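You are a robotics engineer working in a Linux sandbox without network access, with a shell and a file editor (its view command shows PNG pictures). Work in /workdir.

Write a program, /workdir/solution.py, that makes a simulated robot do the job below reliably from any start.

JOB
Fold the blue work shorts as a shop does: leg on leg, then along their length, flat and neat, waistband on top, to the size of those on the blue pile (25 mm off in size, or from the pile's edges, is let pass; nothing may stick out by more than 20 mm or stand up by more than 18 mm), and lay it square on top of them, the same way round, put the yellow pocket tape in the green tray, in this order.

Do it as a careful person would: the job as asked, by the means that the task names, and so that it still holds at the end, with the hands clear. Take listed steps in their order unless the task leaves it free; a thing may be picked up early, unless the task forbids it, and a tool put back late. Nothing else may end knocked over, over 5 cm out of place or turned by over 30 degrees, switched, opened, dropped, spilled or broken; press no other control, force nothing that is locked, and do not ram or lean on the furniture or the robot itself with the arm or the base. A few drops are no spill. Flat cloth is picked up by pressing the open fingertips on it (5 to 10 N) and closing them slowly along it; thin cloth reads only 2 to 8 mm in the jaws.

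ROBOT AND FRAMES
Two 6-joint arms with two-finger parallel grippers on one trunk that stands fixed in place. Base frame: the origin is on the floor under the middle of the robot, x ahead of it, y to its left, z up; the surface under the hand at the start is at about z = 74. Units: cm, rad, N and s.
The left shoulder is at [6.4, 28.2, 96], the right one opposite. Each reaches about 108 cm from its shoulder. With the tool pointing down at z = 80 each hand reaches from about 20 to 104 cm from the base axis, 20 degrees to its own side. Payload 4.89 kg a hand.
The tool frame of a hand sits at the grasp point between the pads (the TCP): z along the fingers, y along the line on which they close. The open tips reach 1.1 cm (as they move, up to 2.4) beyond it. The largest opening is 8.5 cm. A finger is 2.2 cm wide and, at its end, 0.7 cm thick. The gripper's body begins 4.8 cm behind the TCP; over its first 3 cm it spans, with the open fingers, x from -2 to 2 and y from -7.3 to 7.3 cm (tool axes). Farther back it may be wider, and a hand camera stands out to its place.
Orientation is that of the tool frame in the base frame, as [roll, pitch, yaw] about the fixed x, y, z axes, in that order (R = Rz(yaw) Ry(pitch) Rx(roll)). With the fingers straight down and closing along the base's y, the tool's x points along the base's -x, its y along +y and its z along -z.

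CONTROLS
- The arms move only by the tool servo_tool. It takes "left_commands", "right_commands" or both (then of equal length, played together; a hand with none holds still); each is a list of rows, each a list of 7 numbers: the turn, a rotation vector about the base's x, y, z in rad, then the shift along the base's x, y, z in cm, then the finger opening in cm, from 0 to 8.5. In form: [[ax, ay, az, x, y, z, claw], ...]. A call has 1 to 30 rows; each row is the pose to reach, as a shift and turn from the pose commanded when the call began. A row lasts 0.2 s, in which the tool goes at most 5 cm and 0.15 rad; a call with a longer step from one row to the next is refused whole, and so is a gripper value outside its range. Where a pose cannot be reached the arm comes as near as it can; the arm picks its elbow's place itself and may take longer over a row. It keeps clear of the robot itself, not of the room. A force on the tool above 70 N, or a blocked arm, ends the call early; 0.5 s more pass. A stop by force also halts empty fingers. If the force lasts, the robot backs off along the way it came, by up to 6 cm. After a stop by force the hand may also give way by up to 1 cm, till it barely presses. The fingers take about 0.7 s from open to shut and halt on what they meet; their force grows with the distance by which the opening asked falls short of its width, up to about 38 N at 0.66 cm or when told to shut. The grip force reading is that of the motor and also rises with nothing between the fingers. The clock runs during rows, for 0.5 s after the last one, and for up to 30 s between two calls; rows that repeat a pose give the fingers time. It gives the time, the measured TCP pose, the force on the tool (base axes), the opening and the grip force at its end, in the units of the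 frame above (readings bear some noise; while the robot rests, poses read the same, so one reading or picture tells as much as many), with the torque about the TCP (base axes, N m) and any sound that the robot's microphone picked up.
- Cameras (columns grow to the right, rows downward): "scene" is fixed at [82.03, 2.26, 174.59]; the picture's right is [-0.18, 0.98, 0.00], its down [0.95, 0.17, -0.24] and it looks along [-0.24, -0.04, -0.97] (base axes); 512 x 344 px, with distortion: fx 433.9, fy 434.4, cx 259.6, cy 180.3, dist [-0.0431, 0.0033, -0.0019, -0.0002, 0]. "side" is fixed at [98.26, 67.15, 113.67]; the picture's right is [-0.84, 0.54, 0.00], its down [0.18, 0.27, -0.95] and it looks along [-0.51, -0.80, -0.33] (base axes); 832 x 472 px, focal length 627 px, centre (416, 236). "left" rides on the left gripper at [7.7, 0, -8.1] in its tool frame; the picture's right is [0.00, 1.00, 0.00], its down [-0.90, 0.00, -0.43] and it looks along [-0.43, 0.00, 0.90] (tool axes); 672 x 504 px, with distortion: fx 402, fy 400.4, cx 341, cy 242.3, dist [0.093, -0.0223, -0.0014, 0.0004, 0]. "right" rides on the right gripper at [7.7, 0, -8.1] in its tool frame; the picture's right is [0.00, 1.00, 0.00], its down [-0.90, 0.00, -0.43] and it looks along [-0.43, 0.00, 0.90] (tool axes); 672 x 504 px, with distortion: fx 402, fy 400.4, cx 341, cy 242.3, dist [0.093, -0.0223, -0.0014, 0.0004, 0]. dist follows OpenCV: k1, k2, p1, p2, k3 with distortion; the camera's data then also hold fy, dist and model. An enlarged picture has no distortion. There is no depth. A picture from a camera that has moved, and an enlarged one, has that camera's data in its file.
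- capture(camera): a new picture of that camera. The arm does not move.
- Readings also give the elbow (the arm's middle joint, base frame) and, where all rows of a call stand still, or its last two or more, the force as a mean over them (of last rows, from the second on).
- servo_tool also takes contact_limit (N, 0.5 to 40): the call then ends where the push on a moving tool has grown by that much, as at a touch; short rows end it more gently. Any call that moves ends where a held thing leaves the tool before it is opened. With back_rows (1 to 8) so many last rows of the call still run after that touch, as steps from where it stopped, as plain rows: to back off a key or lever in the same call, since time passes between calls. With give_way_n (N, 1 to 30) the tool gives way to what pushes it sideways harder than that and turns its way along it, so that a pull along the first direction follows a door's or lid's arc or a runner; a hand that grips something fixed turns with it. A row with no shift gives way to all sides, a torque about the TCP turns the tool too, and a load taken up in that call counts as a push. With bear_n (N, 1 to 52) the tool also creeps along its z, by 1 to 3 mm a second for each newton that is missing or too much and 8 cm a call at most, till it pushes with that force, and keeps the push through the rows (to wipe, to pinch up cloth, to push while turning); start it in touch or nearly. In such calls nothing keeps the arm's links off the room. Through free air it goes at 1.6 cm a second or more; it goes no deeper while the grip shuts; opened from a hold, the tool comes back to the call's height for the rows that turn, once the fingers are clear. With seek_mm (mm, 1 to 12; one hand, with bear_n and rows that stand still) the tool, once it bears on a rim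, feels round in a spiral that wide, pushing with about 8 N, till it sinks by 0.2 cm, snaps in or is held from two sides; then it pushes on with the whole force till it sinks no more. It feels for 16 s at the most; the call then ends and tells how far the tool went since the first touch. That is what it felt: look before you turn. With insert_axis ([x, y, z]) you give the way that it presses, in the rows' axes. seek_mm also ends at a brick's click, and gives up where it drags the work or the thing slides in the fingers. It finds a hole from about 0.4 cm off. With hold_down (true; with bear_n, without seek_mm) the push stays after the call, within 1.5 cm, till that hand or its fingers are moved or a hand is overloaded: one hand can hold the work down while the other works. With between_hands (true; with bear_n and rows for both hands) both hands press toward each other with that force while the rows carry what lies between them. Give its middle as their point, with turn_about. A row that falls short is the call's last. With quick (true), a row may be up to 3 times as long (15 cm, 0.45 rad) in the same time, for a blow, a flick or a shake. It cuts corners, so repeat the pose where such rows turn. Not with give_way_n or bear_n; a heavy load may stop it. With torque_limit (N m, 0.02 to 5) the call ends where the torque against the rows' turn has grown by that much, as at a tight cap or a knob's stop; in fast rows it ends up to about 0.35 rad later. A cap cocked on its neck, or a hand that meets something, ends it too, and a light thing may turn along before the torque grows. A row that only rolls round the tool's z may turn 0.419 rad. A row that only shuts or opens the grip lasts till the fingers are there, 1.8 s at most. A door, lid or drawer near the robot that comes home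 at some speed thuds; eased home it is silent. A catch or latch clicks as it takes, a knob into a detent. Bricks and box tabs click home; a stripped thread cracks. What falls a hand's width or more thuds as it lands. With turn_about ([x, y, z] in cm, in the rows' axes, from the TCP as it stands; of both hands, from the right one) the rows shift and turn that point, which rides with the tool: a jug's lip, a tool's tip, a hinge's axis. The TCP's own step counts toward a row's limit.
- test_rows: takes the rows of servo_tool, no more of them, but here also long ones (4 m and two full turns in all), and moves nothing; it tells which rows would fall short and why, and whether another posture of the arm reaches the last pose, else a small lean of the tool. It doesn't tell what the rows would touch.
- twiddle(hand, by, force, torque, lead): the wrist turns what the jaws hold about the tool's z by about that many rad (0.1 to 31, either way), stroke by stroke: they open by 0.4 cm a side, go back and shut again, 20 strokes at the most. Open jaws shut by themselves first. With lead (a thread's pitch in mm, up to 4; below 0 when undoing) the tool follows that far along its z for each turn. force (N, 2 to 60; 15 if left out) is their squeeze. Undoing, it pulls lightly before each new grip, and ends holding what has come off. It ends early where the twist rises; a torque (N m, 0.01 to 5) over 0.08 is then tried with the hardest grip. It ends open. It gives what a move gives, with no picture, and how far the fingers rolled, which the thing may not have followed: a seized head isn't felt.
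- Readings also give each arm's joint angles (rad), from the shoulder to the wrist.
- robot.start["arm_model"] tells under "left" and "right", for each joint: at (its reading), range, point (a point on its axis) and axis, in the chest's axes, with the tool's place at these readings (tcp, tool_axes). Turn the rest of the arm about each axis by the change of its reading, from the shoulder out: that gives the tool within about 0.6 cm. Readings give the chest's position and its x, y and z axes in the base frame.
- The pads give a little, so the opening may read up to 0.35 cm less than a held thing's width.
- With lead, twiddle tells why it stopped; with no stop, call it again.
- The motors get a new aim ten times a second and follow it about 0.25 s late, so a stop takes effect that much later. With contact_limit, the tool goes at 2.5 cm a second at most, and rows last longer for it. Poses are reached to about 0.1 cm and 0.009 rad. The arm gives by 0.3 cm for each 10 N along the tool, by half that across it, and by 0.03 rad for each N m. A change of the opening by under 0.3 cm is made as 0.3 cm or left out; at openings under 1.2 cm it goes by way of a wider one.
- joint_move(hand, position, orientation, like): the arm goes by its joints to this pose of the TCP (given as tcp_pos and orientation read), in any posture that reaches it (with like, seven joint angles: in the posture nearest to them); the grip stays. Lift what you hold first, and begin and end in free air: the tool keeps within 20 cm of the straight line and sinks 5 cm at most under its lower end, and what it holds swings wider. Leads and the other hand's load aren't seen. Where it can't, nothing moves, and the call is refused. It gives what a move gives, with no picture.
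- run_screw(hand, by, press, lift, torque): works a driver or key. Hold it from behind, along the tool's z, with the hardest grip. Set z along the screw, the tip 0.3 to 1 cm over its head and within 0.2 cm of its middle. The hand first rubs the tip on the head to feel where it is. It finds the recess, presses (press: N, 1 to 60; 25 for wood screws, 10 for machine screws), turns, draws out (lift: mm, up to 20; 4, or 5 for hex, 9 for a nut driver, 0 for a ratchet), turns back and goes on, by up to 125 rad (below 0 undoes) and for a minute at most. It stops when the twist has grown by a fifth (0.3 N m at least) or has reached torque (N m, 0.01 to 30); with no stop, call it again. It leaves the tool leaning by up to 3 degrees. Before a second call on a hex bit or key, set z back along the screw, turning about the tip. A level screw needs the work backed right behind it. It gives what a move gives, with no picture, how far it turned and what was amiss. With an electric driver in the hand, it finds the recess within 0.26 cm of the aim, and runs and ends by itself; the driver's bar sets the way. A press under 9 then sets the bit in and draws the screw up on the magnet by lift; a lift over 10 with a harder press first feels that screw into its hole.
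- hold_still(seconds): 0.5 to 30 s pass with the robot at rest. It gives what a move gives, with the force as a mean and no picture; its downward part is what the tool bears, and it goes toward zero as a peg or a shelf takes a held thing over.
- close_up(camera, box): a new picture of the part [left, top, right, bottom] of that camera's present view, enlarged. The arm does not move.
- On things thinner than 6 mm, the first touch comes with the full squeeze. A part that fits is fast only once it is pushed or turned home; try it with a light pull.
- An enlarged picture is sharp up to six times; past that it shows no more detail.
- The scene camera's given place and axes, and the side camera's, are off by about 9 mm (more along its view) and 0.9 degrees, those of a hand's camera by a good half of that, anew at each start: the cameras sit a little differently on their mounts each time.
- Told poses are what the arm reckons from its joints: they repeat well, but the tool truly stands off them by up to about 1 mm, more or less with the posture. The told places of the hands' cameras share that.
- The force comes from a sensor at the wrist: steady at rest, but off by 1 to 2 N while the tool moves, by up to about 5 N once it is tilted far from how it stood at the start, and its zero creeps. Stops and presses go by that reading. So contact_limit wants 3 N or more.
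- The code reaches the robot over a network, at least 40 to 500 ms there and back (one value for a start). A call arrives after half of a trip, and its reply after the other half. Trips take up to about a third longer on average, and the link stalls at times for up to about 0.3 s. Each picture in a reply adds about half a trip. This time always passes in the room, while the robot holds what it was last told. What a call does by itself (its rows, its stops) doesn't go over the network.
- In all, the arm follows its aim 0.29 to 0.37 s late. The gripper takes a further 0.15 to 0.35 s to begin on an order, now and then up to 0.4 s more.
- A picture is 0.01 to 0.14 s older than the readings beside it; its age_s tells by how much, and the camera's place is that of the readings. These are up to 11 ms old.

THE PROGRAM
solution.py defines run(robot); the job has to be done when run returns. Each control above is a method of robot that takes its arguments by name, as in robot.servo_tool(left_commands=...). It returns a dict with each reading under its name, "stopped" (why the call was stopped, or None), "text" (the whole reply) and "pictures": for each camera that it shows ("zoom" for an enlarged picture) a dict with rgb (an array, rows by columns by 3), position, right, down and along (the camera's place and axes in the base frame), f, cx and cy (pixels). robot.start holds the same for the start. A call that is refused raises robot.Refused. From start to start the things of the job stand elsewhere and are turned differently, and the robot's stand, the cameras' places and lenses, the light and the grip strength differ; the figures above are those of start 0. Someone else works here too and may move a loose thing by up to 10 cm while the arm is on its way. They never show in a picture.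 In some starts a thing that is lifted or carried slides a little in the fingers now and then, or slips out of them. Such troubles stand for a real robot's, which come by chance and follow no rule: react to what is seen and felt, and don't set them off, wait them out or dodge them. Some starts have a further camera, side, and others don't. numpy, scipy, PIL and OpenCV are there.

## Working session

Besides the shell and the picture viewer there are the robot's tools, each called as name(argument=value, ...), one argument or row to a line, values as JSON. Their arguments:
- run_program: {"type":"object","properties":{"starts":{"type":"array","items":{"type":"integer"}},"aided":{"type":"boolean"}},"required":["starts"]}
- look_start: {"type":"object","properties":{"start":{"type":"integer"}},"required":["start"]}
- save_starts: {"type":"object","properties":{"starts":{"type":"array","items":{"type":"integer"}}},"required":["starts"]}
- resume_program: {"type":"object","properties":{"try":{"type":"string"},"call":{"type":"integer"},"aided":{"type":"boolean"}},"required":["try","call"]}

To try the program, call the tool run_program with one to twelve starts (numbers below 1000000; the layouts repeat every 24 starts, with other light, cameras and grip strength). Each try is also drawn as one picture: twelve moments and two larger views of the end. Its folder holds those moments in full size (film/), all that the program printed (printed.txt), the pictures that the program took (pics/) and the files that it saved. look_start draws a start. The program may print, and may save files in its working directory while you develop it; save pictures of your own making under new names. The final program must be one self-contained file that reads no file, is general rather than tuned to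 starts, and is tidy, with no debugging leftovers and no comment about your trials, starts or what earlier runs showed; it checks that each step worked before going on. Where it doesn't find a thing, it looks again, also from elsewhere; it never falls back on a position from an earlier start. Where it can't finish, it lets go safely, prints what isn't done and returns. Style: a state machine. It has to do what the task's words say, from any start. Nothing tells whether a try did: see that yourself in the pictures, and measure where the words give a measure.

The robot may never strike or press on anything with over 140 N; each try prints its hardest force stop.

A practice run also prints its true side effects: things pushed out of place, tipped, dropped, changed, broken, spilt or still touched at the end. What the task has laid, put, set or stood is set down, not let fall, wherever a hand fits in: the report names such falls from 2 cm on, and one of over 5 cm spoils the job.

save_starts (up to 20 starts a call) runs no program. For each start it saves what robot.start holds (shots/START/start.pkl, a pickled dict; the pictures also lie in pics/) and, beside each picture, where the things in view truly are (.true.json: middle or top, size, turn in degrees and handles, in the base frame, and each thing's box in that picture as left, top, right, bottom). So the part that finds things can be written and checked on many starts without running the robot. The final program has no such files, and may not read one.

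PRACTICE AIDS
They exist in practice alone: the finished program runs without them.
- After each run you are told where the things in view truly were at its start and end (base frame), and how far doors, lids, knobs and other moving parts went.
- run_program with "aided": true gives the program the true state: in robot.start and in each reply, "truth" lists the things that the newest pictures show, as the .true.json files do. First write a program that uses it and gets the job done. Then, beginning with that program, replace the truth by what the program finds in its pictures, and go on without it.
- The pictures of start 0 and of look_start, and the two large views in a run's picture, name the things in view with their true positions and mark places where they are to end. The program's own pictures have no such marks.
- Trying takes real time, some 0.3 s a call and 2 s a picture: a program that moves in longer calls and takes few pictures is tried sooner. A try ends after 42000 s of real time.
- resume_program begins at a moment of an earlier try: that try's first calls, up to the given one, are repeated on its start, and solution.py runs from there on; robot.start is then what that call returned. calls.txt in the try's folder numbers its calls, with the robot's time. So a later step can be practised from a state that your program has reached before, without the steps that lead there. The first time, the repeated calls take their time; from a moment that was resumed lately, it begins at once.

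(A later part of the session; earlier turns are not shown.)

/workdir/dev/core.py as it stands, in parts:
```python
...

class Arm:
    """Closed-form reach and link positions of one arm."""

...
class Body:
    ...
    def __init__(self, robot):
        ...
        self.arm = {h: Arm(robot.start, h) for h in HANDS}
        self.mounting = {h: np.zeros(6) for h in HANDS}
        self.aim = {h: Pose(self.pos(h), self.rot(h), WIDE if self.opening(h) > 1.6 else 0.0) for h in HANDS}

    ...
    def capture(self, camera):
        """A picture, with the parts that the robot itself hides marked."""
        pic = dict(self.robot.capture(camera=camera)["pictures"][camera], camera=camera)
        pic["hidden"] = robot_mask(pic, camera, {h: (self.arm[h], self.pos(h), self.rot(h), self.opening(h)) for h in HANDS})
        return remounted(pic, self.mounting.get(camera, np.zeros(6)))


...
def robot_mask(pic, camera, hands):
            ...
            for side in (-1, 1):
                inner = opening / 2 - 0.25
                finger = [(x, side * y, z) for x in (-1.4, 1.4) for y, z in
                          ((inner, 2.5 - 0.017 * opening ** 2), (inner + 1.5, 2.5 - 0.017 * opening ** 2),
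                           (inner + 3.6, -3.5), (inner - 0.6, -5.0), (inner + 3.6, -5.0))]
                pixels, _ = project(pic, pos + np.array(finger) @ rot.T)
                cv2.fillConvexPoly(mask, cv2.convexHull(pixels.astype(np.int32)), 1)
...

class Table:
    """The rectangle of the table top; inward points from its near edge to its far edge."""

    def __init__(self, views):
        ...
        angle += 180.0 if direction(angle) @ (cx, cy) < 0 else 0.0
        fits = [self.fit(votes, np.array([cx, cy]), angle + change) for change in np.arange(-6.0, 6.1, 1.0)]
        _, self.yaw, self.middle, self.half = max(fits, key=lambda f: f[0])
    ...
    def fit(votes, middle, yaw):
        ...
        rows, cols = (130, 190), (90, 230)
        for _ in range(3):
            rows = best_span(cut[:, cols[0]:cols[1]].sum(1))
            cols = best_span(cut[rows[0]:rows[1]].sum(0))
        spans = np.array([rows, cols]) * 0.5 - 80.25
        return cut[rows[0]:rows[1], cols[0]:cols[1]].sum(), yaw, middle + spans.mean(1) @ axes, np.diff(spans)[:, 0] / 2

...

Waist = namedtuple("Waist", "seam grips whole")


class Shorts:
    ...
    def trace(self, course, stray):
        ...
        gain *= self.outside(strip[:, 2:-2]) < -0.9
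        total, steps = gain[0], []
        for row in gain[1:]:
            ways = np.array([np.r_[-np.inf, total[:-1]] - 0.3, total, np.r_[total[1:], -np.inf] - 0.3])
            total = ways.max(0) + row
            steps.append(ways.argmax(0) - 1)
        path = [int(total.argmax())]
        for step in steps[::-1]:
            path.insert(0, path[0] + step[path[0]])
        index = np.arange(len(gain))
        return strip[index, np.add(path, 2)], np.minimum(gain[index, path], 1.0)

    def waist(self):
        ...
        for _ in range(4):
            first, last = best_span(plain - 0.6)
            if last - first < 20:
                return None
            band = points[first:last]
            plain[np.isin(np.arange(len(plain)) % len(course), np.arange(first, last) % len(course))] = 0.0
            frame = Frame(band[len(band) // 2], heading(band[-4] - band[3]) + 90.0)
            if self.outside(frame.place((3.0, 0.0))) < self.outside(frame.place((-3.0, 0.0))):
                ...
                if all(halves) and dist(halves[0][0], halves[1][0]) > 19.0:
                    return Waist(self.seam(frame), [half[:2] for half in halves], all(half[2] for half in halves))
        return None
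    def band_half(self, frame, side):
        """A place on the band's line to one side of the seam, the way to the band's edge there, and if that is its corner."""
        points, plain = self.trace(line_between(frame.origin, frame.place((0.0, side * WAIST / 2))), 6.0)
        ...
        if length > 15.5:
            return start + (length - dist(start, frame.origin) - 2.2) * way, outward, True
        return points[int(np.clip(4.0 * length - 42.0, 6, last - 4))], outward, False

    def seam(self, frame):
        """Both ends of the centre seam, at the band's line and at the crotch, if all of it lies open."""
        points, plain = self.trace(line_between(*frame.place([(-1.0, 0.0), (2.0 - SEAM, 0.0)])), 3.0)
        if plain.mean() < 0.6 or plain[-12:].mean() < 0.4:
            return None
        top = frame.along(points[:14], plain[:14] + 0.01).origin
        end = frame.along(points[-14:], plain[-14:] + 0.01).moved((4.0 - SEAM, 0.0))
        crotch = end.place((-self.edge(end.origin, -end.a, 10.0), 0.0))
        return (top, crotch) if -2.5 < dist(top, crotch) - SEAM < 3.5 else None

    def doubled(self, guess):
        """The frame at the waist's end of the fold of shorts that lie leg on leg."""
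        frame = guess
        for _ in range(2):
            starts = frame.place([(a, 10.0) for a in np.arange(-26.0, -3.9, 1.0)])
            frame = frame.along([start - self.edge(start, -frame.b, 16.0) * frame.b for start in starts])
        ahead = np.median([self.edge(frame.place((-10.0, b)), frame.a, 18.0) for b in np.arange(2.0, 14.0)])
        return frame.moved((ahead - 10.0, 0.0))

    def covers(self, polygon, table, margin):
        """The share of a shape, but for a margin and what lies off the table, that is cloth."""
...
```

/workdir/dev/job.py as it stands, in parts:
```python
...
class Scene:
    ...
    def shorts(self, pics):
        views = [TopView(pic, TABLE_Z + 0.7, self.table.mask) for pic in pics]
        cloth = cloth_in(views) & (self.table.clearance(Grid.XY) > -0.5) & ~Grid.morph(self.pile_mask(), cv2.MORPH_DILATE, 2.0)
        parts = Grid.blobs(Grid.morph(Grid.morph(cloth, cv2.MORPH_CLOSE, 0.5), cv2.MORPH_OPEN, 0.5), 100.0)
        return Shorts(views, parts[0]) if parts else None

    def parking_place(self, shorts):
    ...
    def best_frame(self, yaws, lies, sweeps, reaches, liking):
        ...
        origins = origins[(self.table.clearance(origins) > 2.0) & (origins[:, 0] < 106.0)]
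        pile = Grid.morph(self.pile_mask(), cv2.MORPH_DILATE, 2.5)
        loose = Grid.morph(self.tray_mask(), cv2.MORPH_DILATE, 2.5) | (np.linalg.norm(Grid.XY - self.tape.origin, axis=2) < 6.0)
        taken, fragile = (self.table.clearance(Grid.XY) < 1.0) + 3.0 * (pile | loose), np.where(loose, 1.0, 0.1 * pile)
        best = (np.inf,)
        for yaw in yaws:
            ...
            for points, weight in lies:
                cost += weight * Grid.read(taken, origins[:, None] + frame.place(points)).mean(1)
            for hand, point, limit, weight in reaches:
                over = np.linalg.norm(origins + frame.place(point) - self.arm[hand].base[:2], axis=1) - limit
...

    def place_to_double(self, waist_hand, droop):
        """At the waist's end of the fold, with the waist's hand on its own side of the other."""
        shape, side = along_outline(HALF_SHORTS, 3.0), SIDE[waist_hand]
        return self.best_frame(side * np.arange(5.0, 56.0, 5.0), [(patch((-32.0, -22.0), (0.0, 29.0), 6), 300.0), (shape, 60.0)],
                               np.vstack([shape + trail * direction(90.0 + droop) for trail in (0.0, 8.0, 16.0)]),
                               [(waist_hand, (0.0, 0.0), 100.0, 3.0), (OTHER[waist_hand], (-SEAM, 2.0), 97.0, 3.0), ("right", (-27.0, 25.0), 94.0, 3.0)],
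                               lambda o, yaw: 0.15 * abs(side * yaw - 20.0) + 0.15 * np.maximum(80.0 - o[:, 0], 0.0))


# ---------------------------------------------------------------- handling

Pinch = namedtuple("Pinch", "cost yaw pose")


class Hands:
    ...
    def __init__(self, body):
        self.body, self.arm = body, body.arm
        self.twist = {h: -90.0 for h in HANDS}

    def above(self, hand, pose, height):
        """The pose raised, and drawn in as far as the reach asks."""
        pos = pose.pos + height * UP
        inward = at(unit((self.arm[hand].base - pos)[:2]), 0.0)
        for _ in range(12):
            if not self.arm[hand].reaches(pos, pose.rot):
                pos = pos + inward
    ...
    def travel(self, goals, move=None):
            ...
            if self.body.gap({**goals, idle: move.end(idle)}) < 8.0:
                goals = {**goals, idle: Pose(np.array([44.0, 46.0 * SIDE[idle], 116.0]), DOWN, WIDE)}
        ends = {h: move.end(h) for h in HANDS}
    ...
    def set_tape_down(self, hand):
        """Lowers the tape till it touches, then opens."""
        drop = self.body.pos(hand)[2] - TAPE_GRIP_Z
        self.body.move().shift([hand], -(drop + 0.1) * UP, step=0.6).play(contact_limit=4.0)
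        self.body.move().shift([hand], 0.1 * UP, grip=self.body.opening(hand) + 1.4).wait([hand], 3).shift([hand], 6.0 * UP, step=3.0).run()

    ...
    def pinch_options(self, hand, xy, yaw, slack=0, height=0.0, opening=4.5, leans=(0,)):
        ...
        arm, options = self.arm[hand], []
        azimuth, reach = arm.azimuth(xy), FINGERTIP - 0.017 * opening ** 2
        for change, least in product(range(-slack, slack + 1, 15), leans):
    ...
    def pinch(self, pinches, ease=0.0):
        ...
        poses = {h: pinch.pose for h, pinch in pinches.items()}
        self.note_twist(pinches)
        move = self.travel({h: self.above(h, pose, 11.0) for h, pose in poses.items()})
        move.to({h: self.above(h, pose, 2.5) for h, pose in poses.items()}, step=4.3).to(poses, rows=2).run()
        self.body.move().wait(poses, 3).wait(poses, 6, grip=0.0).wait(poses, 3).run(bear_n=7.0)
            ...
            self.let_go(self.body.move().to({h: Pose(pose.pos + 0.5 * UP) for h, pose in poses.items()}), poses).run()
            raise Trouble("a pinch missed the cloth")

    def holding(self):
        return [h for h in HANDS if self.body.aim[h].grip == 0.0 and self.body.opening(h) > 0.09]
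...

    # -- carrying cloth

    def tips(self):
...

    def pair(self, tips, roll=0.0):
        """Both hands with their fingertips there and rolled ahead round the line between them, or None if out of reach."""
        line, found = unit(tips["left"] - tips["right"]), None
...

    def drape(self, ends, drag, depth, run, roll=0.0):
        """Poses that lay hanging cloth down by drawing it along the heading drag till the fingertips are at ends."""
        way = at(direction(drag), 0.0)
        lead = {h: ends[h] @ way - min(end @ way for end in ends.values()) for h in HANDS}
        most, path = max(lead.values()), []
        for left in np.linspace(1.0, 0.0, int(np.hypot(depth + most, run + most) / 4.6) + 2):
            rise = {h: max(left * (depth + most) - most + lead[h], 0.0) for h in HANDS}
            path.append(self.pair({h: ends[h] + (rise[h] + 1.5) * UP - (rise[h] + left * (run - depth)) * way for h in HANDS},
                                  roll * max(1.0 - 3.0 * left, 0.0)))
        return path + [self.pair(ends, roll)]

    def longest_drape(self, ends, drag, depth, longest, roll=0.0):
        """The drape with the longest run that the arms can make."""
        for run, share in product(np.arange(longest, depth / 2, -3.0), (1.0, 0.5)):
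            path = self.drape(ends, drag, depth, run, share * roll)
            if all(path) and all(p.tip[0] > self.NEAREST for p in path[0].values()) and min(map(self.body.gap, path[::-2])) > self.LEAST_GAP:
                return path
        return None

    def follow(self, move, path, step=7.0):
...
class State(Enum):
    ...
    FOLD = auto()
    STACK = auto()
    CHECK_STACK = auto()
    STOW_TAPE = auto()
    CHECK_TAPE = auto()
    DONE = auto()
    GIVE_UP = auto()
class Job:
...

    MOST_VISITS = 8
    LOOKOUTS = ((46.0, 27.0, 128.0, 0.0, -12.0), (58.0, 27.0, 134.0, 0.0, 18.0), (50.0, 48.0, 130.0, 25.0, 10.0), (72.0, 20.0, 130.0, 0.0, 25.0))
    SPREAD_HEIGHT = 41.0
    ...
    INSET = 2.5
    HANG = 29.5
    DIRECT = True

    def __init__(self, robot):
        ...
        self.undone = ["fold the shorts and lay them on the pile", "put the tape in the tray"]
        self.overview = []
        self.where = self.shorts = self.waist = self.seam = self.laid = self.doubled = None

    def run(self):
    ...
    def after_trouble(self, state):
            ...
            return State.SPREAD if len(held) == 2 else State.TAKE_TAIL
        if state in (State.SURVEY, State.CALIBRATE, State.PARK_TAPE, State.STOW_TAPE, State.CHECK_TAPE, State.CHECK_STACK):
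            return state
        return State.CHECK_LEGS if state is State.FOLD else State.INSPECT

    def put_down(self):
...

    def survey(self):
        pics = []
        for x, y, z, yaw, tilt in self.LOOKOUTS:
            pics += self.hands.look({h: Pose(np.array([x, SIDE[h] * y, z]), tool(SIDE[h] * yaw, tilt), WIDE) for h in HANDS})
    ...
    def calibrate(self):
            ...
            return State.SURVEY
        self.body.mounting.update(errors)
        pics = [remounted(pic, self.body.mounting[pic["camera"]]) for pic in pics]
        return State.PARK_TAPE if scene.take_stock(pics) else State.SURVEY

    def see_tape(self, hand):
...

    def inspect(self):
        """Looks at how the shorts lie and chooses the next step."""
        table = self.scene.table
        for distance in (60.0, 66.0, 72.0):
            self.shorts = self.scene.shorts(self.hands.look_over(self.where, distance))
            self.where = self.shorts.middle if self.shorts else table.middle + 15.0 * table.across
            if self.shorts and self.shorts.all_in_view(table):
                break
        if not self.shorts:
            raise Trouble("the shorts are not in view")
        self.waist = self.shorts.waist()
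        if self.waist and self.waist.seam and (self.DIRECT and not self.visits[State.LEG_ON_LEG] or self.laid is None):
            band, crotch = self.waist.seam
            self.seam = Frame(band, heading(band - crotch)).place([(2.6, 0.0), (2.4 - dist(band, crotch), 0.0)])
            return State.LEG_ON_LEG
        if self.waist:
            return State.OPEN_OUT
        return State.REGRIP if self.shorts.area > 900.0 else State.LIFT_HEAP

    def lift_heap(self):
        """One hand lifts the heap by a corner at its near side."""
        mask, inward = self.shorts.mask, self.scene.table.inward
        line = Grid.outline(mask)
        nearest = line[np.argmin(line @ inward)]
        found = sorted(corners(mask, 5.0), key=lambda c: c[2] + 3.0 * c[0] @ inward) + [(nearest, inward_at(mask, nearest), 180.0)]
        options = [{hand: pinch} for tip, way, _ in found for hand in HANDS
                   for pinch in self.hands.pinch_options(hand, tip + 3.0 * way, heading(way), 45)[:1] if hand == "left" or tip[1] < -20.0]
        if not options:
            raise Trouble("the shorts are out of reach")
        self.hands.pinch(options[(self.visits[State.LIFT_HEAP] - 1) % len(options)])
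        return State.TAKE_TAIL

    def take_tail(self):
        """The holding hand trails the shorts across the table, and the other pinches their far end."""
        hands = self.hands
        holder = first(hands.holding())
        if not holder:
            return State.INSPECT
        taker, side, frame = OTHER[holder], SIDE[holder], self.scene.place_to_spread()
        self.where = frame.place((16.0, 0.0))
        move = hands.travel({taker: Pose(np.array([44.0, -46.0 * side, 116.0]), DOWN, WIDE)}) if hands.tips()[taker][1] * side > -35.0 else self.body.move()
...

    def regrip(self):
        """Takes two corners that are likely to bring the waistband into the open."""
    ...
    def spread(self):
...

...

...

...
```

View /tmp/a.png

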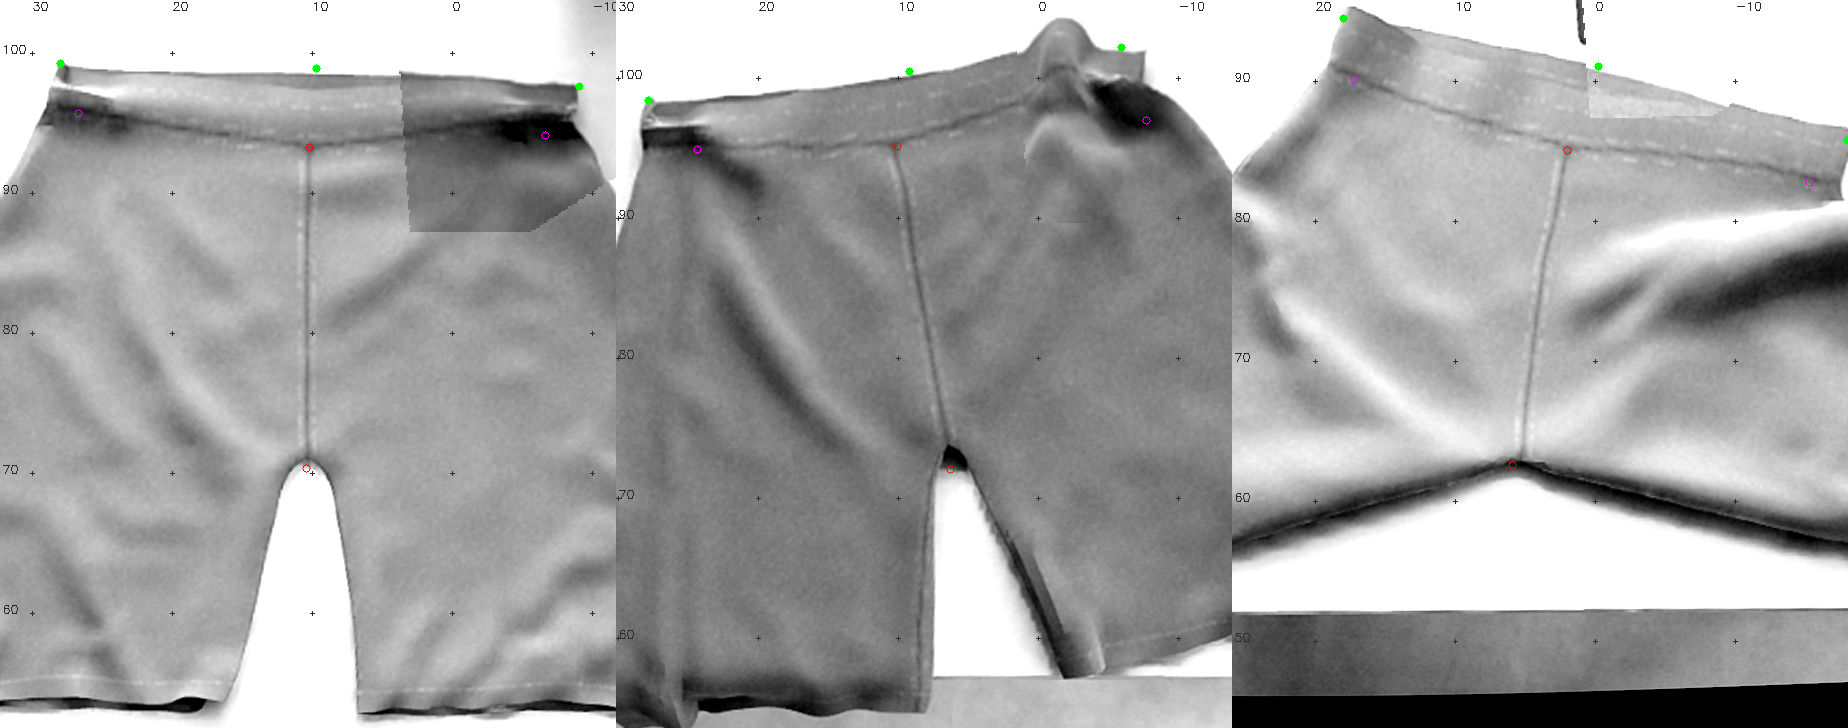

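```bash
cd /workdir/dev; cp core.py core_e11.py; cp job.py job_e11.py; cat > /tmp/ed.py <<'EOF'
import re
def edit(path, pairs):
    s=open(path).read()
    for old,new in pairs:
        assert s.count(old)==1,(s.count(old),old)
        s=s.replace(old,new)
    open(path,'w').write(s)
def between(path,start,end,new):
    s=open(path).read(); assert s.count(start)==1,(s.count(start),start); i=s.index(start); j=s.index(end,i+len(start)) if end else len(s)
    open(path,'w').write(s[:i]+new+s[j:])
EOF
cat > /tmp/e1.py <<'EOF'
exec(open('/tmp/ed.py').read())
C='/workdir/dev/core.py'
edit(C,[
('''        pic = dict(self.robot.capture(camera=camera)["pictures"][camera], camera=camera)
        pic["hidden"] = robot_mask(pic, camera, {h: (self.arm[h], self.pos(h), self.rot(h), self.opening(h)) for h in HANDS})
        return remounted(pic, self.mounting.get(camera, np.zeros(6)))
''','''        pic = remounted(self.robot.capture(camera=camera)["pictures"][camera], self.mounting.get(camera, np.zeros(6)))
        hidden = robot_mask(pic, camera, {h: (self.arm[h], self.pos(h), self.rot(h), self.opening(h)) for h in HANDS})
        return {**pic, "camera": camera, "hidden": hidden}
'''),
('''                inner = opening / 2 - 0.25
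                finger = [(x, side * y, z) for x in (-1.4, 1.4) for y, z in
                          ((inner, 2.5 - 0.017 * opening ** 2), (inner + 1.5, 2.5 - 0.017 * opening ** 2),
                           (inner + 3.6, -3.5), (inner - 0.6, -5.0), (inner + 3.6, -5.0))]
''','''                inner, end = opening / 2 - 0.5, finger_reach(opening) + 0.3
                finger = [(x, side * y, z) for x in (-1.65, 1.65) for y, z in
                          ((inner, end), (inner + 2.0, end), (inner + 4.1, -3.5), (inner - 0.6, -5.0), (inner + 4.1, -5.0))]
'''),
('''class Arm:
''','''def finger_reach(opening):
    """How far the fingertips stand beyond the TCP."""
    return FINGERTIP - 0.017 * opening ** 2


class Arm:
'''),
("for change in np.arange(-6.0, 6.1, 1.0)]","for change in np.arange(-6.0, 6.1, 0.5)]"),
('''class Table:
''','''def best_path(gain, bend):
    """For each row the column of the path that gathers the most gain, where a step sideways costs bend."""
    total, steps = gain[0], []
    for row in gain[1:]:
        ways = np.array([np.r_[-np.inf, total[:-1]] - bend, total, np.r_[total[1:], -np.inf] - bend])
        total = ways.max(0) + row
        steps.append(ways.argmax(0) - 1)
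    path = [int(total.argmax())]
    for step in steps[::-1]:
        path.insert(0, path[0] + step[path[0]])
    return np.arange(len(gain)), np.array(path)


class Table:
'''),
('''        total, steps = gain[0], []
        for row in gain[1:]:
            ways = np.array([np.r_[-np.inf, total[:-1]] - 0.3, total, np.r_[total[1:], -np.inf] - 0.3])
            total = ways.max(0) + row
            steps.append(ways.argmax(0) - 1)
        path = [int(total.argmax())]
        for step in steps[::-1]:
            path.insert(0, path[0] + step[path[0]])
        index = np.arange(len(gain))
        return strip[index, np.add(path, 2)], np.minimum(gain[index, path], 1.0)
''','''        path = best_path(gain, 0.3)
        return strip[:, 2:-2][path], np.minimum(gain[path], 1.0)
'''),
('''Waist = namedtuple("Waist", "seam grips whole")
''','''def stack_fault(pic, pile, table):
    """What is amiss with the shorts on the pile, or None."""
    view = TopView(pic, PILE_TOP + 0.8, table.mask)
    shape = Grid.fill(pile.place(PILE_OUTLINE))
    cloth = Grid.morph(view.cloth() & (table.clearance(Grid.XY) > 1.5), cv2.MORPH_OPEN, 0.5)
    stack = first(part for part in Grid.blobs(cloth, 300.0) if (part & shape).any())
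    if stack is None:
        raise Trouble("the pile is not in view")
    if np.max(np.abs(pile.local(Grid.XY[stack]) - PILE_SIZE / 2) - PILE_SIZE / 2) > 2.3 or Grid.depth(~shape)[stack].max() > 3.5:
        return "the shorts stick out over the pile"
    grey = Grid.sample(view.grey, pile.place(np.dstack(np.meshgrid(np.arange(3.25, 25.3, 0.25), np.arange(2.5, 15.6, 0.5)))))
    ridge = np.clip(grey[:, 3:-3] - np.maximum(grey[:, :-6], grey[:, 6:]), -0.05, 0.2)
    return "a fold runs across the top of the shorts" if ridge[best_path(ridge, 0.004)].mean() > 0.07 else None


Waist = namedtuple("Waist", "seam grips")
'''),
("return Waist(self.seam(frame), [half[:2] for half in halves], all(half[2] for half in halves))","return Waist(self.seam(frame), halves)"),
('''        """A place on the band's line to one side of the seam, the way to the band's edge there, and if that is its corner."""''',
 '''        """A place on the band's line, well to one side of the seam, and the way to the band's edge there."""'''),
("- 2.2) * way, outward, True","- 2.2) * way, outward"),
("last - 4))], outward, False","last - 4))], outward"),
('''            first, last = best_span(plain - 0.6)
            if last - first < 20:
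                return None
            band = points[first:last]
            plain[np.isin(np.arange(len(plain)) % len(course), np.arange(first, last) % len(course))] = 0.0
''','''            begin, end = best_span(plain - 0.6)
            if end - begin < 20:
                return None
            band = points[begin:end]
            plain[np.isin(np.arange(len(plain)) % len(course), np.arange(begin, end) % len(course))] = 0.0
'''),
])
between(C,'    def seam(self, frame):','    def doubled(self, guess):','''    def seam(self, frame):
        """Places to pinch at the waist's and the crotch's end of the centre seam, if all of it lies open."""
        points, plain = self.trace(line_between(*frame.place([(-1.0, 0.0), (2.0 - SEAM, 0.0)])), 3.0)
        if plain.mean() < 0.6 or plain[-12:].mean() < 0.4:
            return None
        top = frame.along(points[:14], plain[:14] + 0.01)
        end = frame.along(points[-14:], plain[-14:] + 0.01).moved((4.0 - SEAM, 0.0))
        to_crotch = self.edge(end.origin, -end.a, 10.0)
        if not 1.5 < to_crotch < 7.5:
            return None
        return top.place((2.6, self.off_centre(top))), end.place((2.4 - min(to_crotch, 3.5), 0.0))

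    def off_centre(self, top):
        """How far the middle between the waist's corners lies to the right of the upper panel's seam."""
        line = top.local(Grid.outline(self.mask))
        left, right = (side * line[np.argmax(line @ (1.0, 0.7 * side)), 1] for side in (-1.0, 1.0))
        half = max(left + right, WAIST - 1.0) / 2
        return float(np.clip(max(right - half, 0.0) - max(left - half, 0.0), -1.5, 1.5))

''')

J='/workdir/dev/job.py'
edit(J,[
('''        cloth = cloth_in(views) & (self.table.clearance(Grid.XY) > -0.5) & ~Grid.morph(self.pile_mask(), cv2.MORPH_DILATE, 2.0)
        parts = Grid.blobs(Grid.morph(Grid.morph(cloth, cv2.MORPH_CLOSE, 0.5), cv2.MORPH_OPEN, 0.5), 100.0)
        return Shorts(views, parts[0]) if parts else None
''','''        inside = self.table.clearance(Grid.XY)
        cloth = Grid.morph(cloth_in(views) & (inside > 0.5) & ~Grid.morph(self.pile_mask(), cv2.MORPH_DILATE, 2.0), cv2.MORPH_CLOSE, 0.5)
        parts = Grid.blobs(np.where(inside < 2.5, Grid.morph(cloth, cv2.MORPH_OPEN, 1.25), Grid.morph(cloth, cv2.MORPH_OPEN, 0.5)), 100.0)
        return Shorts(views, parts[0]) if parts else None

    def loose_mask(self):
        return self.tray_mask() | (np.linalg.norm(Grid.XY - self.tape.origin, axis=2) < 3.5)

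    def from_things(self, xy):
        """How far a point lies from the pile, the tray and the tape."""
        return float(Grid.outside(self.pile_mask() | self.loose_mask())(xy))

    def room_to_pinch(self, xy):
        return self.table.clearance(xy) > 2.0 and self.from_things(xy) > 4.5
'''),
('''        pile = Grid.morph(self.pile_mask(), cv2.MORPH_DILATE, 2.5)
        loose = Grid.morph(self.tray_mask(), cv2.MORPH_DILATE, 2.5) | (np.linalg.norm(Grid.XY - self.tape.origin, axis=2) < 6.0)
        taken, fragile = (self.table.clearance(Grid.XY) < 1.0) + 3.0 * (pile | loose), np.where(loose, 1.0, 0.1 * pile)
''','''        pile, loose = (Grid.morph(mask, cv2.MORPH_DILATE, 2.5) for mask in (self.pile_mask(), self.loose_mask()))
        off_table, fragile = self.table.clearance(Grid.XY) < 1.0, np.where(loose, 1.0, 0.1 * pile)
'''),
('''                cost += weight * Grid.read(taken, origins[:, None] + frame.place(points)).mean(1)
''','''                places = origins[:, None] + frame.place(points)
                cost += weight * Grid.read(off_table, places).mean(1) + 3.0 * max(weight, 40.0) * Grid.read(pile | loose, places).mean(1)
'''),
])
between(J,'    def place_to_double(self','\n\n# ---------------------------------------------------------------- handling','''    def place_to_double(self, waist_hand, droop):
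        """At the waist's end of the fold, with the waist's hand on its own side of the other."""
        shape, side, trailing = along_outline(HALF_SHORTS, 3.0), SIDE[waist_hand], direction(90.0 + droop)
        hem = shape[:, 0] < -36.0

        def liking(origins, yaw):
            setting_out = origins + Frame((0.0, 0.0), yaw).place((-26.0, 2.0) + 50.0 * trailing)
            return 0.4 * abs(side * yaw - 5.0) + 0.15 * np.maximum(80.0 - origins[:, 0], 0.0) + 1.5 * np.maximum(37.0 - setting_out[:, 0], 0.0)

        return self.best_frame(side * np.arange(0.0, 56.0, 5.0), [(patch((-32.0, -22.0), (0.0, 29.0), 6), 300.0), (shape[~hem], 100.0), (shape[hem], 8.0)],
                               np.vstack([shape + trail * trailing for trail in (0.0, 10.0, 20.0)]),
                               [(waist_hand, (0.0, 0.0), 100.0, 3.0), (OTHER[waist_hand], (-SEAM, 2.0), 97.0, 3.0), ("right", (-27.0, 25.0), 94.0, 3.0)], liking)
''')
edit(J,[
('''        self.twist = {h: -90.0 for h in HANDS}

''','''        self.twist = {h: -90.0 for h in HANDS}
        self.misses = 0

    @staticmethod
    def aside(hand):
        return Pose(np.array([44.0, 46.0 * SIDE[hand], 116.0]), DOWN, WIDE)

'''),
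("goals = {**goals, idle: Pose(np.array([44.0, 46.0 * SIDE[idle], 116.0]), DOWN, WIDE)}","goals = {**goals, idle: self.aside(idle)}"),
('''        drop = self.body.pos(hand)[2] - TAPE_GRIP_Z
        self.body.move().shift([hand], -(drop + 0.1) * UP, step=0.6).play(contact_limit=4.0)
''','''        for _ in range(3):
            self.body.move().to({hand: Pose(at(self.body.pos(hand), TAPE_GRIP_Z - 0.1))}, step=0.6).play(contact_limit=4.0)
            if self.body.pos(hand)[2] < TAPE_GRIP_Z + 0.6:
                break
'''),
("azimuth, reach = arm.azimuth(xy), FINGERTIP - 0.017 * opening ** 2","azimuth, reach = arm.azimuth(xy), finger_reach(opening)"),
('''        self.note_twist(pinches)
        move = self.travel(''','''        self.note_twist(pinches)
        self.misses += 1
        move = self.travel('''),
('''            raise Trouble("a pinch missed the cloth")
''','''            raise Trouble("a pinch missed the cloth")
        self.misses = 0
'''),
('''    # -- carrying cloth
''','''    def unpinch(self, move):
        """Opens both hands while they bear on the table, which smooths the pinched pleats out again."""
        move.shift(HANDS, -0.3 * UP).run()
        self.body.move().wait(HANDS, 2).wait(HANDS, 5, grip=5.5).wait(HANDS, 2).run(bear_n=4.0)
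        self.body.move().to({h: Pose(self.body.pos(h) - 5.0 * self.body.rot(h)[:, 2]) for h in HANDS}, step=2.5).run()

    def pat(self, hand, places, yaw, height):
        """Presses the open fingertips down to that height at each place within reach."""
        pats = [option.pose for xy in places for option in self.pinch_options(hand, xy, yaw, 30, height - 0.6)[:1]]
        move = self.travel({hand: self.above(hand, pats[0], 8.0)})
        for pose in pats:
            raised = {hand: self.above(hand, pose, 3.6)}
            move.to(raised, step=8.0).wait([hand], 1).to({hand: pose}).wait([hand], 1).to(raised)
        move.run()

    # -- carrying cloth
'''),
])
between(J,'    def drape(self, ends','    def longest_drape','''    def drape(self, ends, drag, depth, run, roll=0.0):
        """Poses that lay hanging cloth down by drawing it along the heading drag till the fingertips are at ends.

        The hands go well ahead just as the hem touches down, so that it trails and does not tuck under.
        """
        way = at(direction(drag), 0.0)
        drop = {h: depth + ends[h] @ way - min(end @ way for end in ends.values()) for h in HANDS}
        sunk = np.array([-4.0, 0.0, 8.0, max(drop.values())])
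        behind = np.array([run - depth - 4.0, run - depth, min(run - depth, 4.0), 0.0])
        gone = np.r_[0.0, np.cumsum(np.hypot(np.diff(sunk), np.diff(sunk - behind)))]
        stages = np.r_[0.0, np.linspace(gone[1], gone[-1], int(gone[-1] / 4.6) + 1)]
        path = []
        for down, lag in zip(np.interp(stages, gone, sunk), np.interp(stages, gone, behind)):
            rise = {h: max(drop[h] - down, 0.0) for h in HANDS}
            path.append(self.pair({h: ends[h] + (rise[h] + 1.5) * UP - (rise[h] + lag) * way for h in HANDS},
                                  roll * max(3.0 * down / sunk[-1] - 2.0, 0.0)))
        return path + [self.pair(ends, roll)]

''')
edit(J,[
('''    STACK = auto()
    CHECK_STACK = auto()
''','''    STACK = auto()
    CHECK_STACK = auto()
    UNSTACK = auto()
    PRESS = auto()
'''),
("    MOST_VISITS = 8\n","    MOST_VISITS = 20\n    MOST_STACKINGS = 4\n"),
('''    HANG = 29.5
    DIRECT = True
''','''    FLING = ((-1.5, 30.0), (-8.0, 30.0), (-17.0, 31.0), (-7.5, 32.0), (0.0, 25.0), (0.0, 13.0), (0.0, 8.0))
    PATS = ((2.0, 4.0), (2.0, 13.5), (2.0, 23.0), (9.0, 24.0), (14.0, 26.0), (18.0, 26.0), (18.0, 16.0), (13.0, 13.0), (8.0, 3.5), (14.0, 3.5),
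            (19.5, 3.5), (25.0, 3.5), (25.0, 10.0), (25.0, 15.5))
'''),
('''        self.overview = []
''','''        self.overview = []
        self.pressed = False
'''),
('''        if state in (State.SURVEY, State.CALIBRATE, State.PARK_TAPE, State.STOW_TAPE, State.CHECK_TAPE, State.CHECK_STACK):
            return state
        return State.CHECK_LEGS if state is State.FOLD else State.INSPECT
''','''        if state in (State.SURVEY, State.CALIBRATE, State.PARK_TAPE, State.UNSTACK, State.STOW_TAPE, State.CHECK_TAPE):
            return state
        if state in (State.CHECK_LEGS, State.FOLD):
            return State.CHECK_LEGS
        return State.CHECK_STACK if state in (State.CHECK_STACK, State.PRESS) else State.INSPECT
'''),
('''        return State.PARK_TAPE if scene.take_stock(pics) else State.SURVEY
''','''        scene.table = Table([TopView(pic) for pic in pics[:len(self.overview)]])
        return State.PARK_TAPE if scene.take_stock(pics) else State.SURVEY
'''),
])
between(J,'    def inspect(self):','    def regrip(self):','''    def inspect(self):
        """Looks at how the shorts lie and chooses the next step."""
        scene, table = self.scene, self.scene.table
        for distance in (60.0, 66.0, 72.0):
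            pics = self.hands.look_over(self.where, distance)
            self.shorts = scene.shorts(pics)
            self.where = self.shorts.middle if self.shorts else table.middle + 15.0 * table.across
            if self.shorts and self.shorts.all_in_view(table):
                break
        if not self.shorts:
            return State.UNSTACK if self.visits[State.STACK] else State.SURVEY
        scene.tray = first(find_tray(pic, table) for pic in pics) or scene.tray
        tape = first(find_tape(pic, table) for pic in pics)
        if tape and dist(tape.origin, scene.tape.origin) > 4.0:
            scene.tape = tape
            return State.PARK_TAPE
        self.waist = self.shorts.waist()
        if self.waist and self.waist.seam and self.laid is None:
            self.seam = self.waist.seam
            return State.LEG_ON_LEG
        if self.waist:
            return State.OPEN_OUT
        return State.REGRIP if self.shorts.area > 900.0 else State.LIFT_HEAP

    def next_try(self, options):
        """The best option, or after pinches that missed one of the next best."""
        return options[self.hands.misses % len(options)]

    def lift_heap(self):
        """One hand lifts the heap by a corner at its near side."""
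        mask, inward = self.shorts.mask, self.scene.table.inward
        places = [(tip + 3.0 * way, way) for tip, way, angle in sorted(corners(mask, 5.0), key=lambda c: c[2] + 3.0 * c[0] @ inward)]
        places.append((Grid.XY.reshape(-1, 2)[np.argmax(Grid.depth(mask))], inward))
        options = [{hand: pinch} for xy, way in places if self.scene.room_to_pinch(xy) for hand in HANDS if hand == "left" or xy[1] < -20.0
                   for pinch in self.hands.pinch_options(hand, xy, heading(way), 45)[:1]]
        if not options:
            return State.UNSTACK
        self.hands.pinch(self.next_try(options))
        return State.TAKE_TAIL

    def take_tail(self):
        """The holding hand trails the shorts across the table, and the other pinches a corner of their far end."""
        hands, holder = self.hands, first(self.hands.holding())
        if not holder:
            return State.INSPECT
        taker, side, frame = OTHER[holder], SIDE[holder], self.scene.place_to_spread()
        self.where = frame.place((16.0, 0.0))

        def hold(place, height):
            """The holder's pose there, or as near to it as the arm reaches."""
            nearer = (mix(place[:2], self.body.arm[holder].base[:2], share) for share in np.arange(0.0, 0.5, 0.03))
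            return {holder: first(hands.held_at(holder, at(xy, TABLE_Z + height), frame.yaw) for xy in nearer)}

        tip = hands.tips()[holder]
        move = hands.travel({taker: hands.aside(taker)}) if hands.tips()[taker][1] * side > -35.0 else self.body.move()
        move.to(hold(tip, max(tip[2] - TABLE_Z, 33.6 if self.scene.from_things(tip[:2]) > 12.0 else 58.0)), step=6.0)
        move.to(hold(frame.place((16.0, 22.0 * side)), 61.8), step=6.0).wait([holder], 2).to(hold(frame.place((16.0, -25.0 * side)), 24.6), step=5.0)
        for along, height in ((4.0, 24.6), (-16.0, 12.0)):
            move.to(hold(frame.place((16.0, -33.0 * side)), height))
            hands.travel({taker: self.body.viewpoint(taker, frame.place((14.0, along * side)), 48.0)}, move).wait([taker], 1).run()
            hands.check_holds([holder])
            tail, move = self.scene.shorts([self.body.capture(taker)]), self.body.move()
            if tail:
                break
        else:
            hands.let_go(move.to(hold(frame.place((16.0, -20.0 * side)), 3.0)), [holder]).run()
            return State.INSPECT
        line = Grid.outline(tail.mask)
        end = line[np.argmax(frame.local(line) @ (-0.93, 0.37 * side))]
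        way = inward_at(tail.mask, end)
        pinch = first(option for inset in np.arange(2.5 + hands.misses % 4, 9.0) if self.scene.room_to_pinch(end + inset * way)
                      for option in hands.pinch_options(taker, end + inset * way, heading(way), 45))
        if not pinch:
            raise Trouble("the end of the shorts is out of reach")
        hands.pinch({taker: pinch})
        hands.twist = {holder: -90.0, taker: pinch.yaw - frame.yaw - 90.0}
        return State.SPREAD

''')
edit(J,[
('''        for one, two in combinations(corners(shorts.mask, 3.0), 2):
''','''        free = [corner for corner in corners(shorts.mask, 3.0) if self.scene.room_to_pinch(corner[0] + 3.0 * corner[1])]
        for one, two in combinations(free, 2):
'''),
("self.hands.pinch(max(options, key=lambda option: option[0])[1], ease=1.0)","self.hands.pinch(self.next_try(sorted(options, key=lambda option: -option[0]))[1], ease=1.0)"),
('''        def farthest(span):
            return first(ahead for ahead in np.arange(height + 5.0, -20.0, -1.0) if hands.abreast(frame, ahead + 2.0, span, height)) or 0.0
''','''        def farthest(span):
            return first(ahead for ahead in np.arange(height + 5.0, -20.0, -1.0) if hands.abreast(frame, ahead + 2.0, span, height)
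                         and (frame.place((ahead, 0.0)) - table.middle) @ table.inward < table.half[0] - 4.0) or 0.0
'''),
("hands, height, frame = self.hands, self.SPREAD_HEIGHT, self.scene.place_to_spread()","hands, height, table, frame = self.hands, self.SPREAD_HEIGHT, self.scene.table, self.scene.place_to_spread()"),
('''        self.release_flat(move)
        return State.INSPECT

    def release_flat(self, move):
        self.hands.let_go(move, HANDS, 5.0).run()
''','''        hands.unpinch(move)
        return State.INSPECT
'''),
("frame.yaw, LENGTH, 64.0)","frame.yaw, LENGTH - 3.0, 61.0)"),
("self.release_flat(hands.follow(self.body.move(), path(hands.tighten(WAIST + 2.0) - 0.8)))","hands.unpinch(hands.follow(self.body.move(), path(hands.tighten(WAIST + 2.0) - 0.8)))"),
("key=lambda option: option[0]):\n            frame = self.scene.place_to_double","key=lambda option: option[0] - 20.0 * SIDE[option[2]]):\n            frame = self.scene.place_to_double"),
("frame.yaw + 90.0 - self.DROOP, 38.0, 50.0,","frame.yaw + 90.0 - self.DROOP, 33.5, 50.0,"),
('''        if self.shorts.covers(shape, scene.table, 2.5) > 0.97 and self.shorts.beyond(shape) < 3.5:
            return State.FOLD
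        if self.shorts.covers(shape, scene.table, 2.5) > 0.75 and self.visits[State.LEG_ON_LEG] % 2:
            self.seam, self.waist = self.doubled.place([(-3.2, 2.4), (2.4 - RISE, 2.4)]), None
            return State.LEG_ON_LEG
        return State.INSPECT
''','''        covered, beyond = self.shorts.covers(shape, scene.table, 2.5), self.shorts.beyond(shape)
        if covered > 0.97 and beyond < 2.4:
            return State.FOLD
        return self.lay_legs_again() if covered > 0.75 and self.waist else State.INSPECT

    def lay_legs_again(self):
        """Doubled shorts are taken up again by their fold."""
        self.seam, self.waist = self.doubled.place([(-3.2, 2.4), (2.4 - RISE, 2.4)]), None
        return State.LEG_ON_LEG
'''),
('''            self.seam, self.waist = frame.place([(-3.2, 2.4), (2.4 - RISE, 2.4)]), None
            return State.LEG_ON_LEG
''','''            return self.lay_legs_again() if self.waist else State.INSPECT
'''),
])
between(J,'    def stack(self):','\n\ndef run(robot):','''    def fling(self, reach, span):
        """Poses that swing the hanging shorts back and then out, and bring the hands down that far over the pile."""
        start = self.over_pile(2.5, 19.0, span, 30.0, 2.0)
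        shifts = [at((reach - 2.5 + ahead) * self.scene.pile.a, height - 19.0) for ahead, height in ((0.0, 30.0), *self.FLING)]
        paths = start and [self.body.arm[h].leaning_path(start[h].tip + np.array(shifts), start[h].rot, 0.8) for h in HANDS]
        return [dict(zip(HANDS, poses)) for poses in zip(*paths)][1:] if paths and all(paths) else None

    def stack(self):
        """A short swing lays the waistband beyond the pile, from where the shorts are drawn back onto it."""
        hands, span = self.hands, self.hands.span()
        reach = first(ahead for ahead in np.arange(16.0, 5.0, -0.5) if self.fling(ahead, span))
        if not reach:
            raise Trouble("the pile is out of reach")
        swing = self.fling(reach, span)
        self.where, self.pressed = self.scene.pile.place((13.0, -15.0)), False
        hands.carry(hands.lift(self.body.move(), 22.0), swing[0], 4.0).wait(HANDS, 5).run()
        hands.check_holds()
        hands.follow(self.body.move(), swing[1:], 14.9).run()
        drawn = [self.over_pile(mix(2.5, reach - 3.0, s), mix(2.3, 7.5, s), span, mix(50.0, 30.0, s), 2.0 * s) for s in np.linspace(1.0, 0.0, 5)]
        hands.follow(self.body.move(), drawn + [self.over_pile(2.5, 1.3, span, 50.0)], 5.0).run()
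        hands.check_holds()
        hands.let_go(self.body.move(), HANDS, 2.6).run()
        return State.CHECK_STACK

    def check_stack(self):
        scene = self.scene
        view = self.body.viewpoint("right", scene.pile.place(PILE_SIZE / 2), 47.0 + 3.0 * (self.visits[State.CHECK_STACK] % 3))
        self.hands.travel({"left": self.hands.aside("left"), "right": view}).wait(HANDS, 1).run()
        fault = stack_fault(self.body.capture("right"), scene.pile, scene.table)
        if fault:
            print("CHECK_STACK:", fault)
            return State.UNSTACK if self.visits[State.STACK] < self.MOST_STACKINGS else State.GIVE_UP
        if not self.pressed:
            return State.PRESS
        self.undone.pop(0)
        return State.STOW_TAPE

    def unstack(self):
        """Takes badly laid shorts off the pile again."""
        pile = self.scene.pile
        self.hands.pinch(self.next_try([{"right": pinch} for ab in ((5.0, 20.0), (12.0, 12.0), (5.0, 5.0), (21.0, 10.0), (15.0, 24.0))
                                        for pinch in self.hands.pinch_options("right", pile.place(ab), pile.yaw, 45, PILE_TOP - TABLE_Z + 0.6)[:1]]))
        return State.TAKE_TAIL

    def press(self):
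        """Pats the folds and edges flat."""
        pile, self.pressed = self.scene.pile, True
        self.hands.pat("right", pile.place(self.PATS), pile.yaw, PILE_TOP - TABLE_Z + 0.7)
        return State.CHECK_STACK
''')
EOF
python3 /tmp/e1.py && python3 - <<'EOF'
import re
s=open('/workdir/dev/off.py').read()
s=s.replace("""    p['hidden']=robot_mask""","""    if 'mounting' in p: p=remounted(p,p['mounting'])
    p['hidden']=robot_mask""").replace("    return remounted(p,p['mounting']) if 'mounting' in p else p","    return p")
open('/workdir/dev/off.py','w').write(s)
EOF
cat > r18.py <<'EOF'
from r12 import *
import os
for r in sys.argv[1].split(','):
    sc=scene_of(r)
    for g in groups(r):
        if g[0]['tag']!='INSPECT' or not g[-1]['truth']: continue
        t=next((t for t in g[-1]['truth'] if 'own_corners' in t),None)
        sh=sc.shorts(g); w=sh and sh.waist()
        if not w or not w.seam: continue
        top,cr=w.seam; F=Frame(top,heading(top-cr))
        print(r,g[0]['n'],'neck',F.local(t['neck'][:2]),'W1',F.local(t['own_corners'][2][:2]),'W0',F.local(t['own_corners'][3][:2]),'len %.1f'%dist(top,cr))
EOF
python3 r18.py 011_start29,011_start34,011_start36,011_start43,011_start47
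```

```text
011_start29 73 neck [3.4 0.4] W1 [ 1.3 19.6] W0 [  3.9 -18.5] len 22.3
011_start34 46 neck [3.8 0.6] W1 [ 2.  19.1] W0 [  3.6 -17.9] len 22.7
011_start36 50 neck [4.2 0.1] W1 [ 2.6 18.7] W0 [  3.2 -18.7] len 22.7
011_start36 61 neck [3.1 0.3] W1 [ 2.1 19.1] W0 [  3.2 -18. ] len 22.7
011_start36 97 neck [ 1.8 -0.2] W1 [ 0.8 17.7] W0 [  2.8 -15. ] len 22.5
011_start43 39 neck [2.8 0.4] W1 [-5.4 17. ] W0 [  3.7 -18. ] len 22.8
011_start47 63 neck [3.6 0. ] W1 [ 5.  14.7] W0 [  0.4 -17.7] len 22.6
011_start47 72 neck [2.6 1.6] W1 [ 2.  16.8] W0 [  3.3 -17.2] len 22.7
```

```bash
cd /workdir/dev; cat > /tmp/e2.py <<'EOF'
exec(open('/tmp/ed.py').read())
C='/workdir/dev/core.py'; J='/workdir/dev/job.py'
edit(C,[("        self.mounting = {h: np.zeros(6) for h in HANDS}\n","        self.mounting = {}\n")])
edit(J,[
('''    def survey(self):
        pics = []
''','''    def survey(self):
        pics, self.body.mounting = [], {}
'''),
('''        self.body.mounting.update(errors)
        pics = [remounted(pic, self.body.mounting[pic["camera"]]) for pic in pics]
''','''        self.body.mounting = errors
        pics = [remounted(pic, errors.get(pic["camera"], np.zeros(6))) for pic in pics]
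'''),
('''    def pair(self, tips, roll=0.0):
''','''    def held_near(self, hand, xy, height, yaw):
        """The goal of one hand that holds cloth at that height over xy, or as near to it as the arm reaches."""
        nearer = (mix(xy, self.arm[hand].base[:2], share) for share in np.arange(0.0, 0.5, 0.03))
        pose = first(self.held_at(hand, at(place, TABLE_Z + height), yaw) for place in nearer)
        if not pose:
            raise Trouble("the arm cannot hold the cloth there")
        return {hand: pose}

    def pair(self, tips, roll=0.0):
'''),
])
between(J,'    def take_tail(self):','    def regrip(self):','''    def take_tail(self):
        """The holding hand trails the shorts across the table, and the other pinches a corner of their far end."""
        hands, holder = self.hands, first(self.hands.holding())
        if not holder:
            return State.INSPECT
        taker, side, frame = OTHER[holder], SIDE[holder], self.scene.place_to_spread()
        self.where = frame.place((16.0, 0.0))

        def hold(across, height):
            return hands.held_near(holder, frame.place((16.0, across * side)), height, frame.yaw)

        tip = hands.tips()[holder]
        clear = max(tip[2] - TABLE_Z, 33.6 if self.scene.from_things(tip[:2]) > 12.0 else 58.0)
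        move = hands.travel({taker: hands.aside(taker)}) if hands.tips()[taker][1] * side > -35.0 else self.body.move()
        move.to(hands.held_near(holder, tip[:2], clear, frame.yaw), step=6.0).to(hold(22.0, 61.8), step=6.0).wait([holder], 2).to(hold(-25.0, 24.6), step=5.0)
        for across, height in ((4.0, 24.6), (-16.0, 12.0)):
            view = self.body.viewpoint(taker, frame.place((14.0, across * side)), 48.0)
            hands.travel({taker: view}, move.to(hold(-33.0, height))).wait([taker], 1).run()
            hands.check_holds([holder])
            pinch, move = self.tail_pinch(taker, frame), self.body.move()
            if pinch and hands.misses < 4:
                hands.pinch({taker: pinch})
                hands.twist = {holder: -90.0, taker: pinch.yaw - frame.yaw - 90.0}
                return State.SPREAD
        hands.let_go(move.to(hold(-24.0, 2.0)), [holder]).run()
        return State.INSPECT

    def tail_pinch(self, hand, frame):
        """A pinch at the near corner of the end that trails on the table, the farther inside the more have missed."""
        tail = self.scene.shorts([self.body.capture(hand)])
        if not tail:
            return None
        line = Grid.outline(tail.mask)
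        end = line[np.argmax(frame.local(line) @ (-0.93, -0.37 * SIDE[hand]))]
        way = inward_at(tail.mask, end)
        places = filter(self.scene.room_to_pinch, (end + inset * way for inset in np.arange(2.5 + self.hands.misses, 9.0)))
        return first(pinch for xy in places for pinch in self.hands.pinch_options(hand, xy, heading(way), 45))

''')
EOF
python3 /tmp/e2.py; cat > e12.py <<'EOF'
class Dev(Logged):
    CAP = 330.0
    def views(s):
        P = s.scene.pile; old = s.spy.tag; s.spy.tag = 'low'
        s.hands.look({'left': gaze(at(P.place((-2.0, -36.0)), TABLE_Z + 16.0), at(P.place((12.0, 10.0)), PILE_TOP))}); s.snap('side'); s.spy.tag = old
    def step(s, state):
        if state in (State.PRESS, State.CHECK_STACK): s.CAP += 20
        nxt = super().step(state)
        if state in (State.STACK, State.PRESS): log('on pile', s.own(s.scene.pile)); print(state.name, s.own(s.scene.pile)[:120])
        if state is State.CHECK_STACK and nxt is not State.PRESS:
            log('truth', s.spy.truth)
            try: s.views()
            except Trouble as e: log('no low view', e)
        return nxt
def run(robot): Dev(robot).run()
EOF
sh mk.sh e12.py; time python3 mock.py 12,1 2>&1 | cut -c1-600
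```

```text
LEG_ON_LEG: a pinch missed the cloth
time cap
Not done: fold the shorts and lay them on the pile
Not done: put the tape in the tray
SURVEY CALIBRATE PARK_TAPE INSPECT LIFT_HEAP TAKE_TAIL SPREAD INSPECT REGRIP SPREAD INSPECT LIFT_HEAP TAKE_TAIL SPREAD INSPECT OPEN_OUT INSPECT LEG_ON_LEG CHECK_LEGS LEG_ON_LEG INSPECT REGRIP SPREAD INSPECT LIFT_HEAP TAKE_TAIL SPREAD INSPECT OPEN_OUT INSPECT REGRIP SPREAD INSPECT t 340
start 12 t 340 warnings 20 ['call 83 row 22 overstretch 2.5', 'call 84 row 1 overstretch 2.5', 'call 84 row 5 overstretch 2.5', 'call 84 row 9 overstretch 2.5', 'call 84 row 13 overstretch 2.5']
STACK C [-3.7, 5.9, 74.3] W [-1.5, 22.3, 74.3] [1.2, 21.1, 77.5] H [11.4, 29.4, 77.5] [11.8, 29.9, 77.5] top 82.3 box []
CHECK_STACK: the shorts stick out over the pile
time cap
Not done: fold the shorts and lay them on the pile
Not done: put the tape in the tray
SURVEY CALIBRATE PARK_TAPE INSPECT LIFT_HEAP TAKE_TAIL SPREAD INSPECT REGRIP SPREAD INSPECT REGRIP SPREAD INSPECT REGRIP SPREAD INSPECT REGRIP SPREAD INSPECT OPEN_OUT INSPECT REGRIP SPREAD INSPECT OPEN_OUT INSPECT LEG_ON_LEG CHECK_LEGS FOLD STACK CHECK_STACK UNSTACK TAKE_TAIL INSPECT LIFT_HEAP TAKE_TAIL t 362
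start 1 t 362 warnings 17 ['call 121 row 3 gap -3.6', 'call 122 row 3 overstretch 2.5', 'call 122 row 6 overstretch 2.5', 'call 122 row 9 overstretch 2.5', 'call 122 row 12 overstretch 2.5', 'call 122 row 22 overstretch 3.3']
real	0m29.592s
user	0m27.625s
sys	0m1.502s
```

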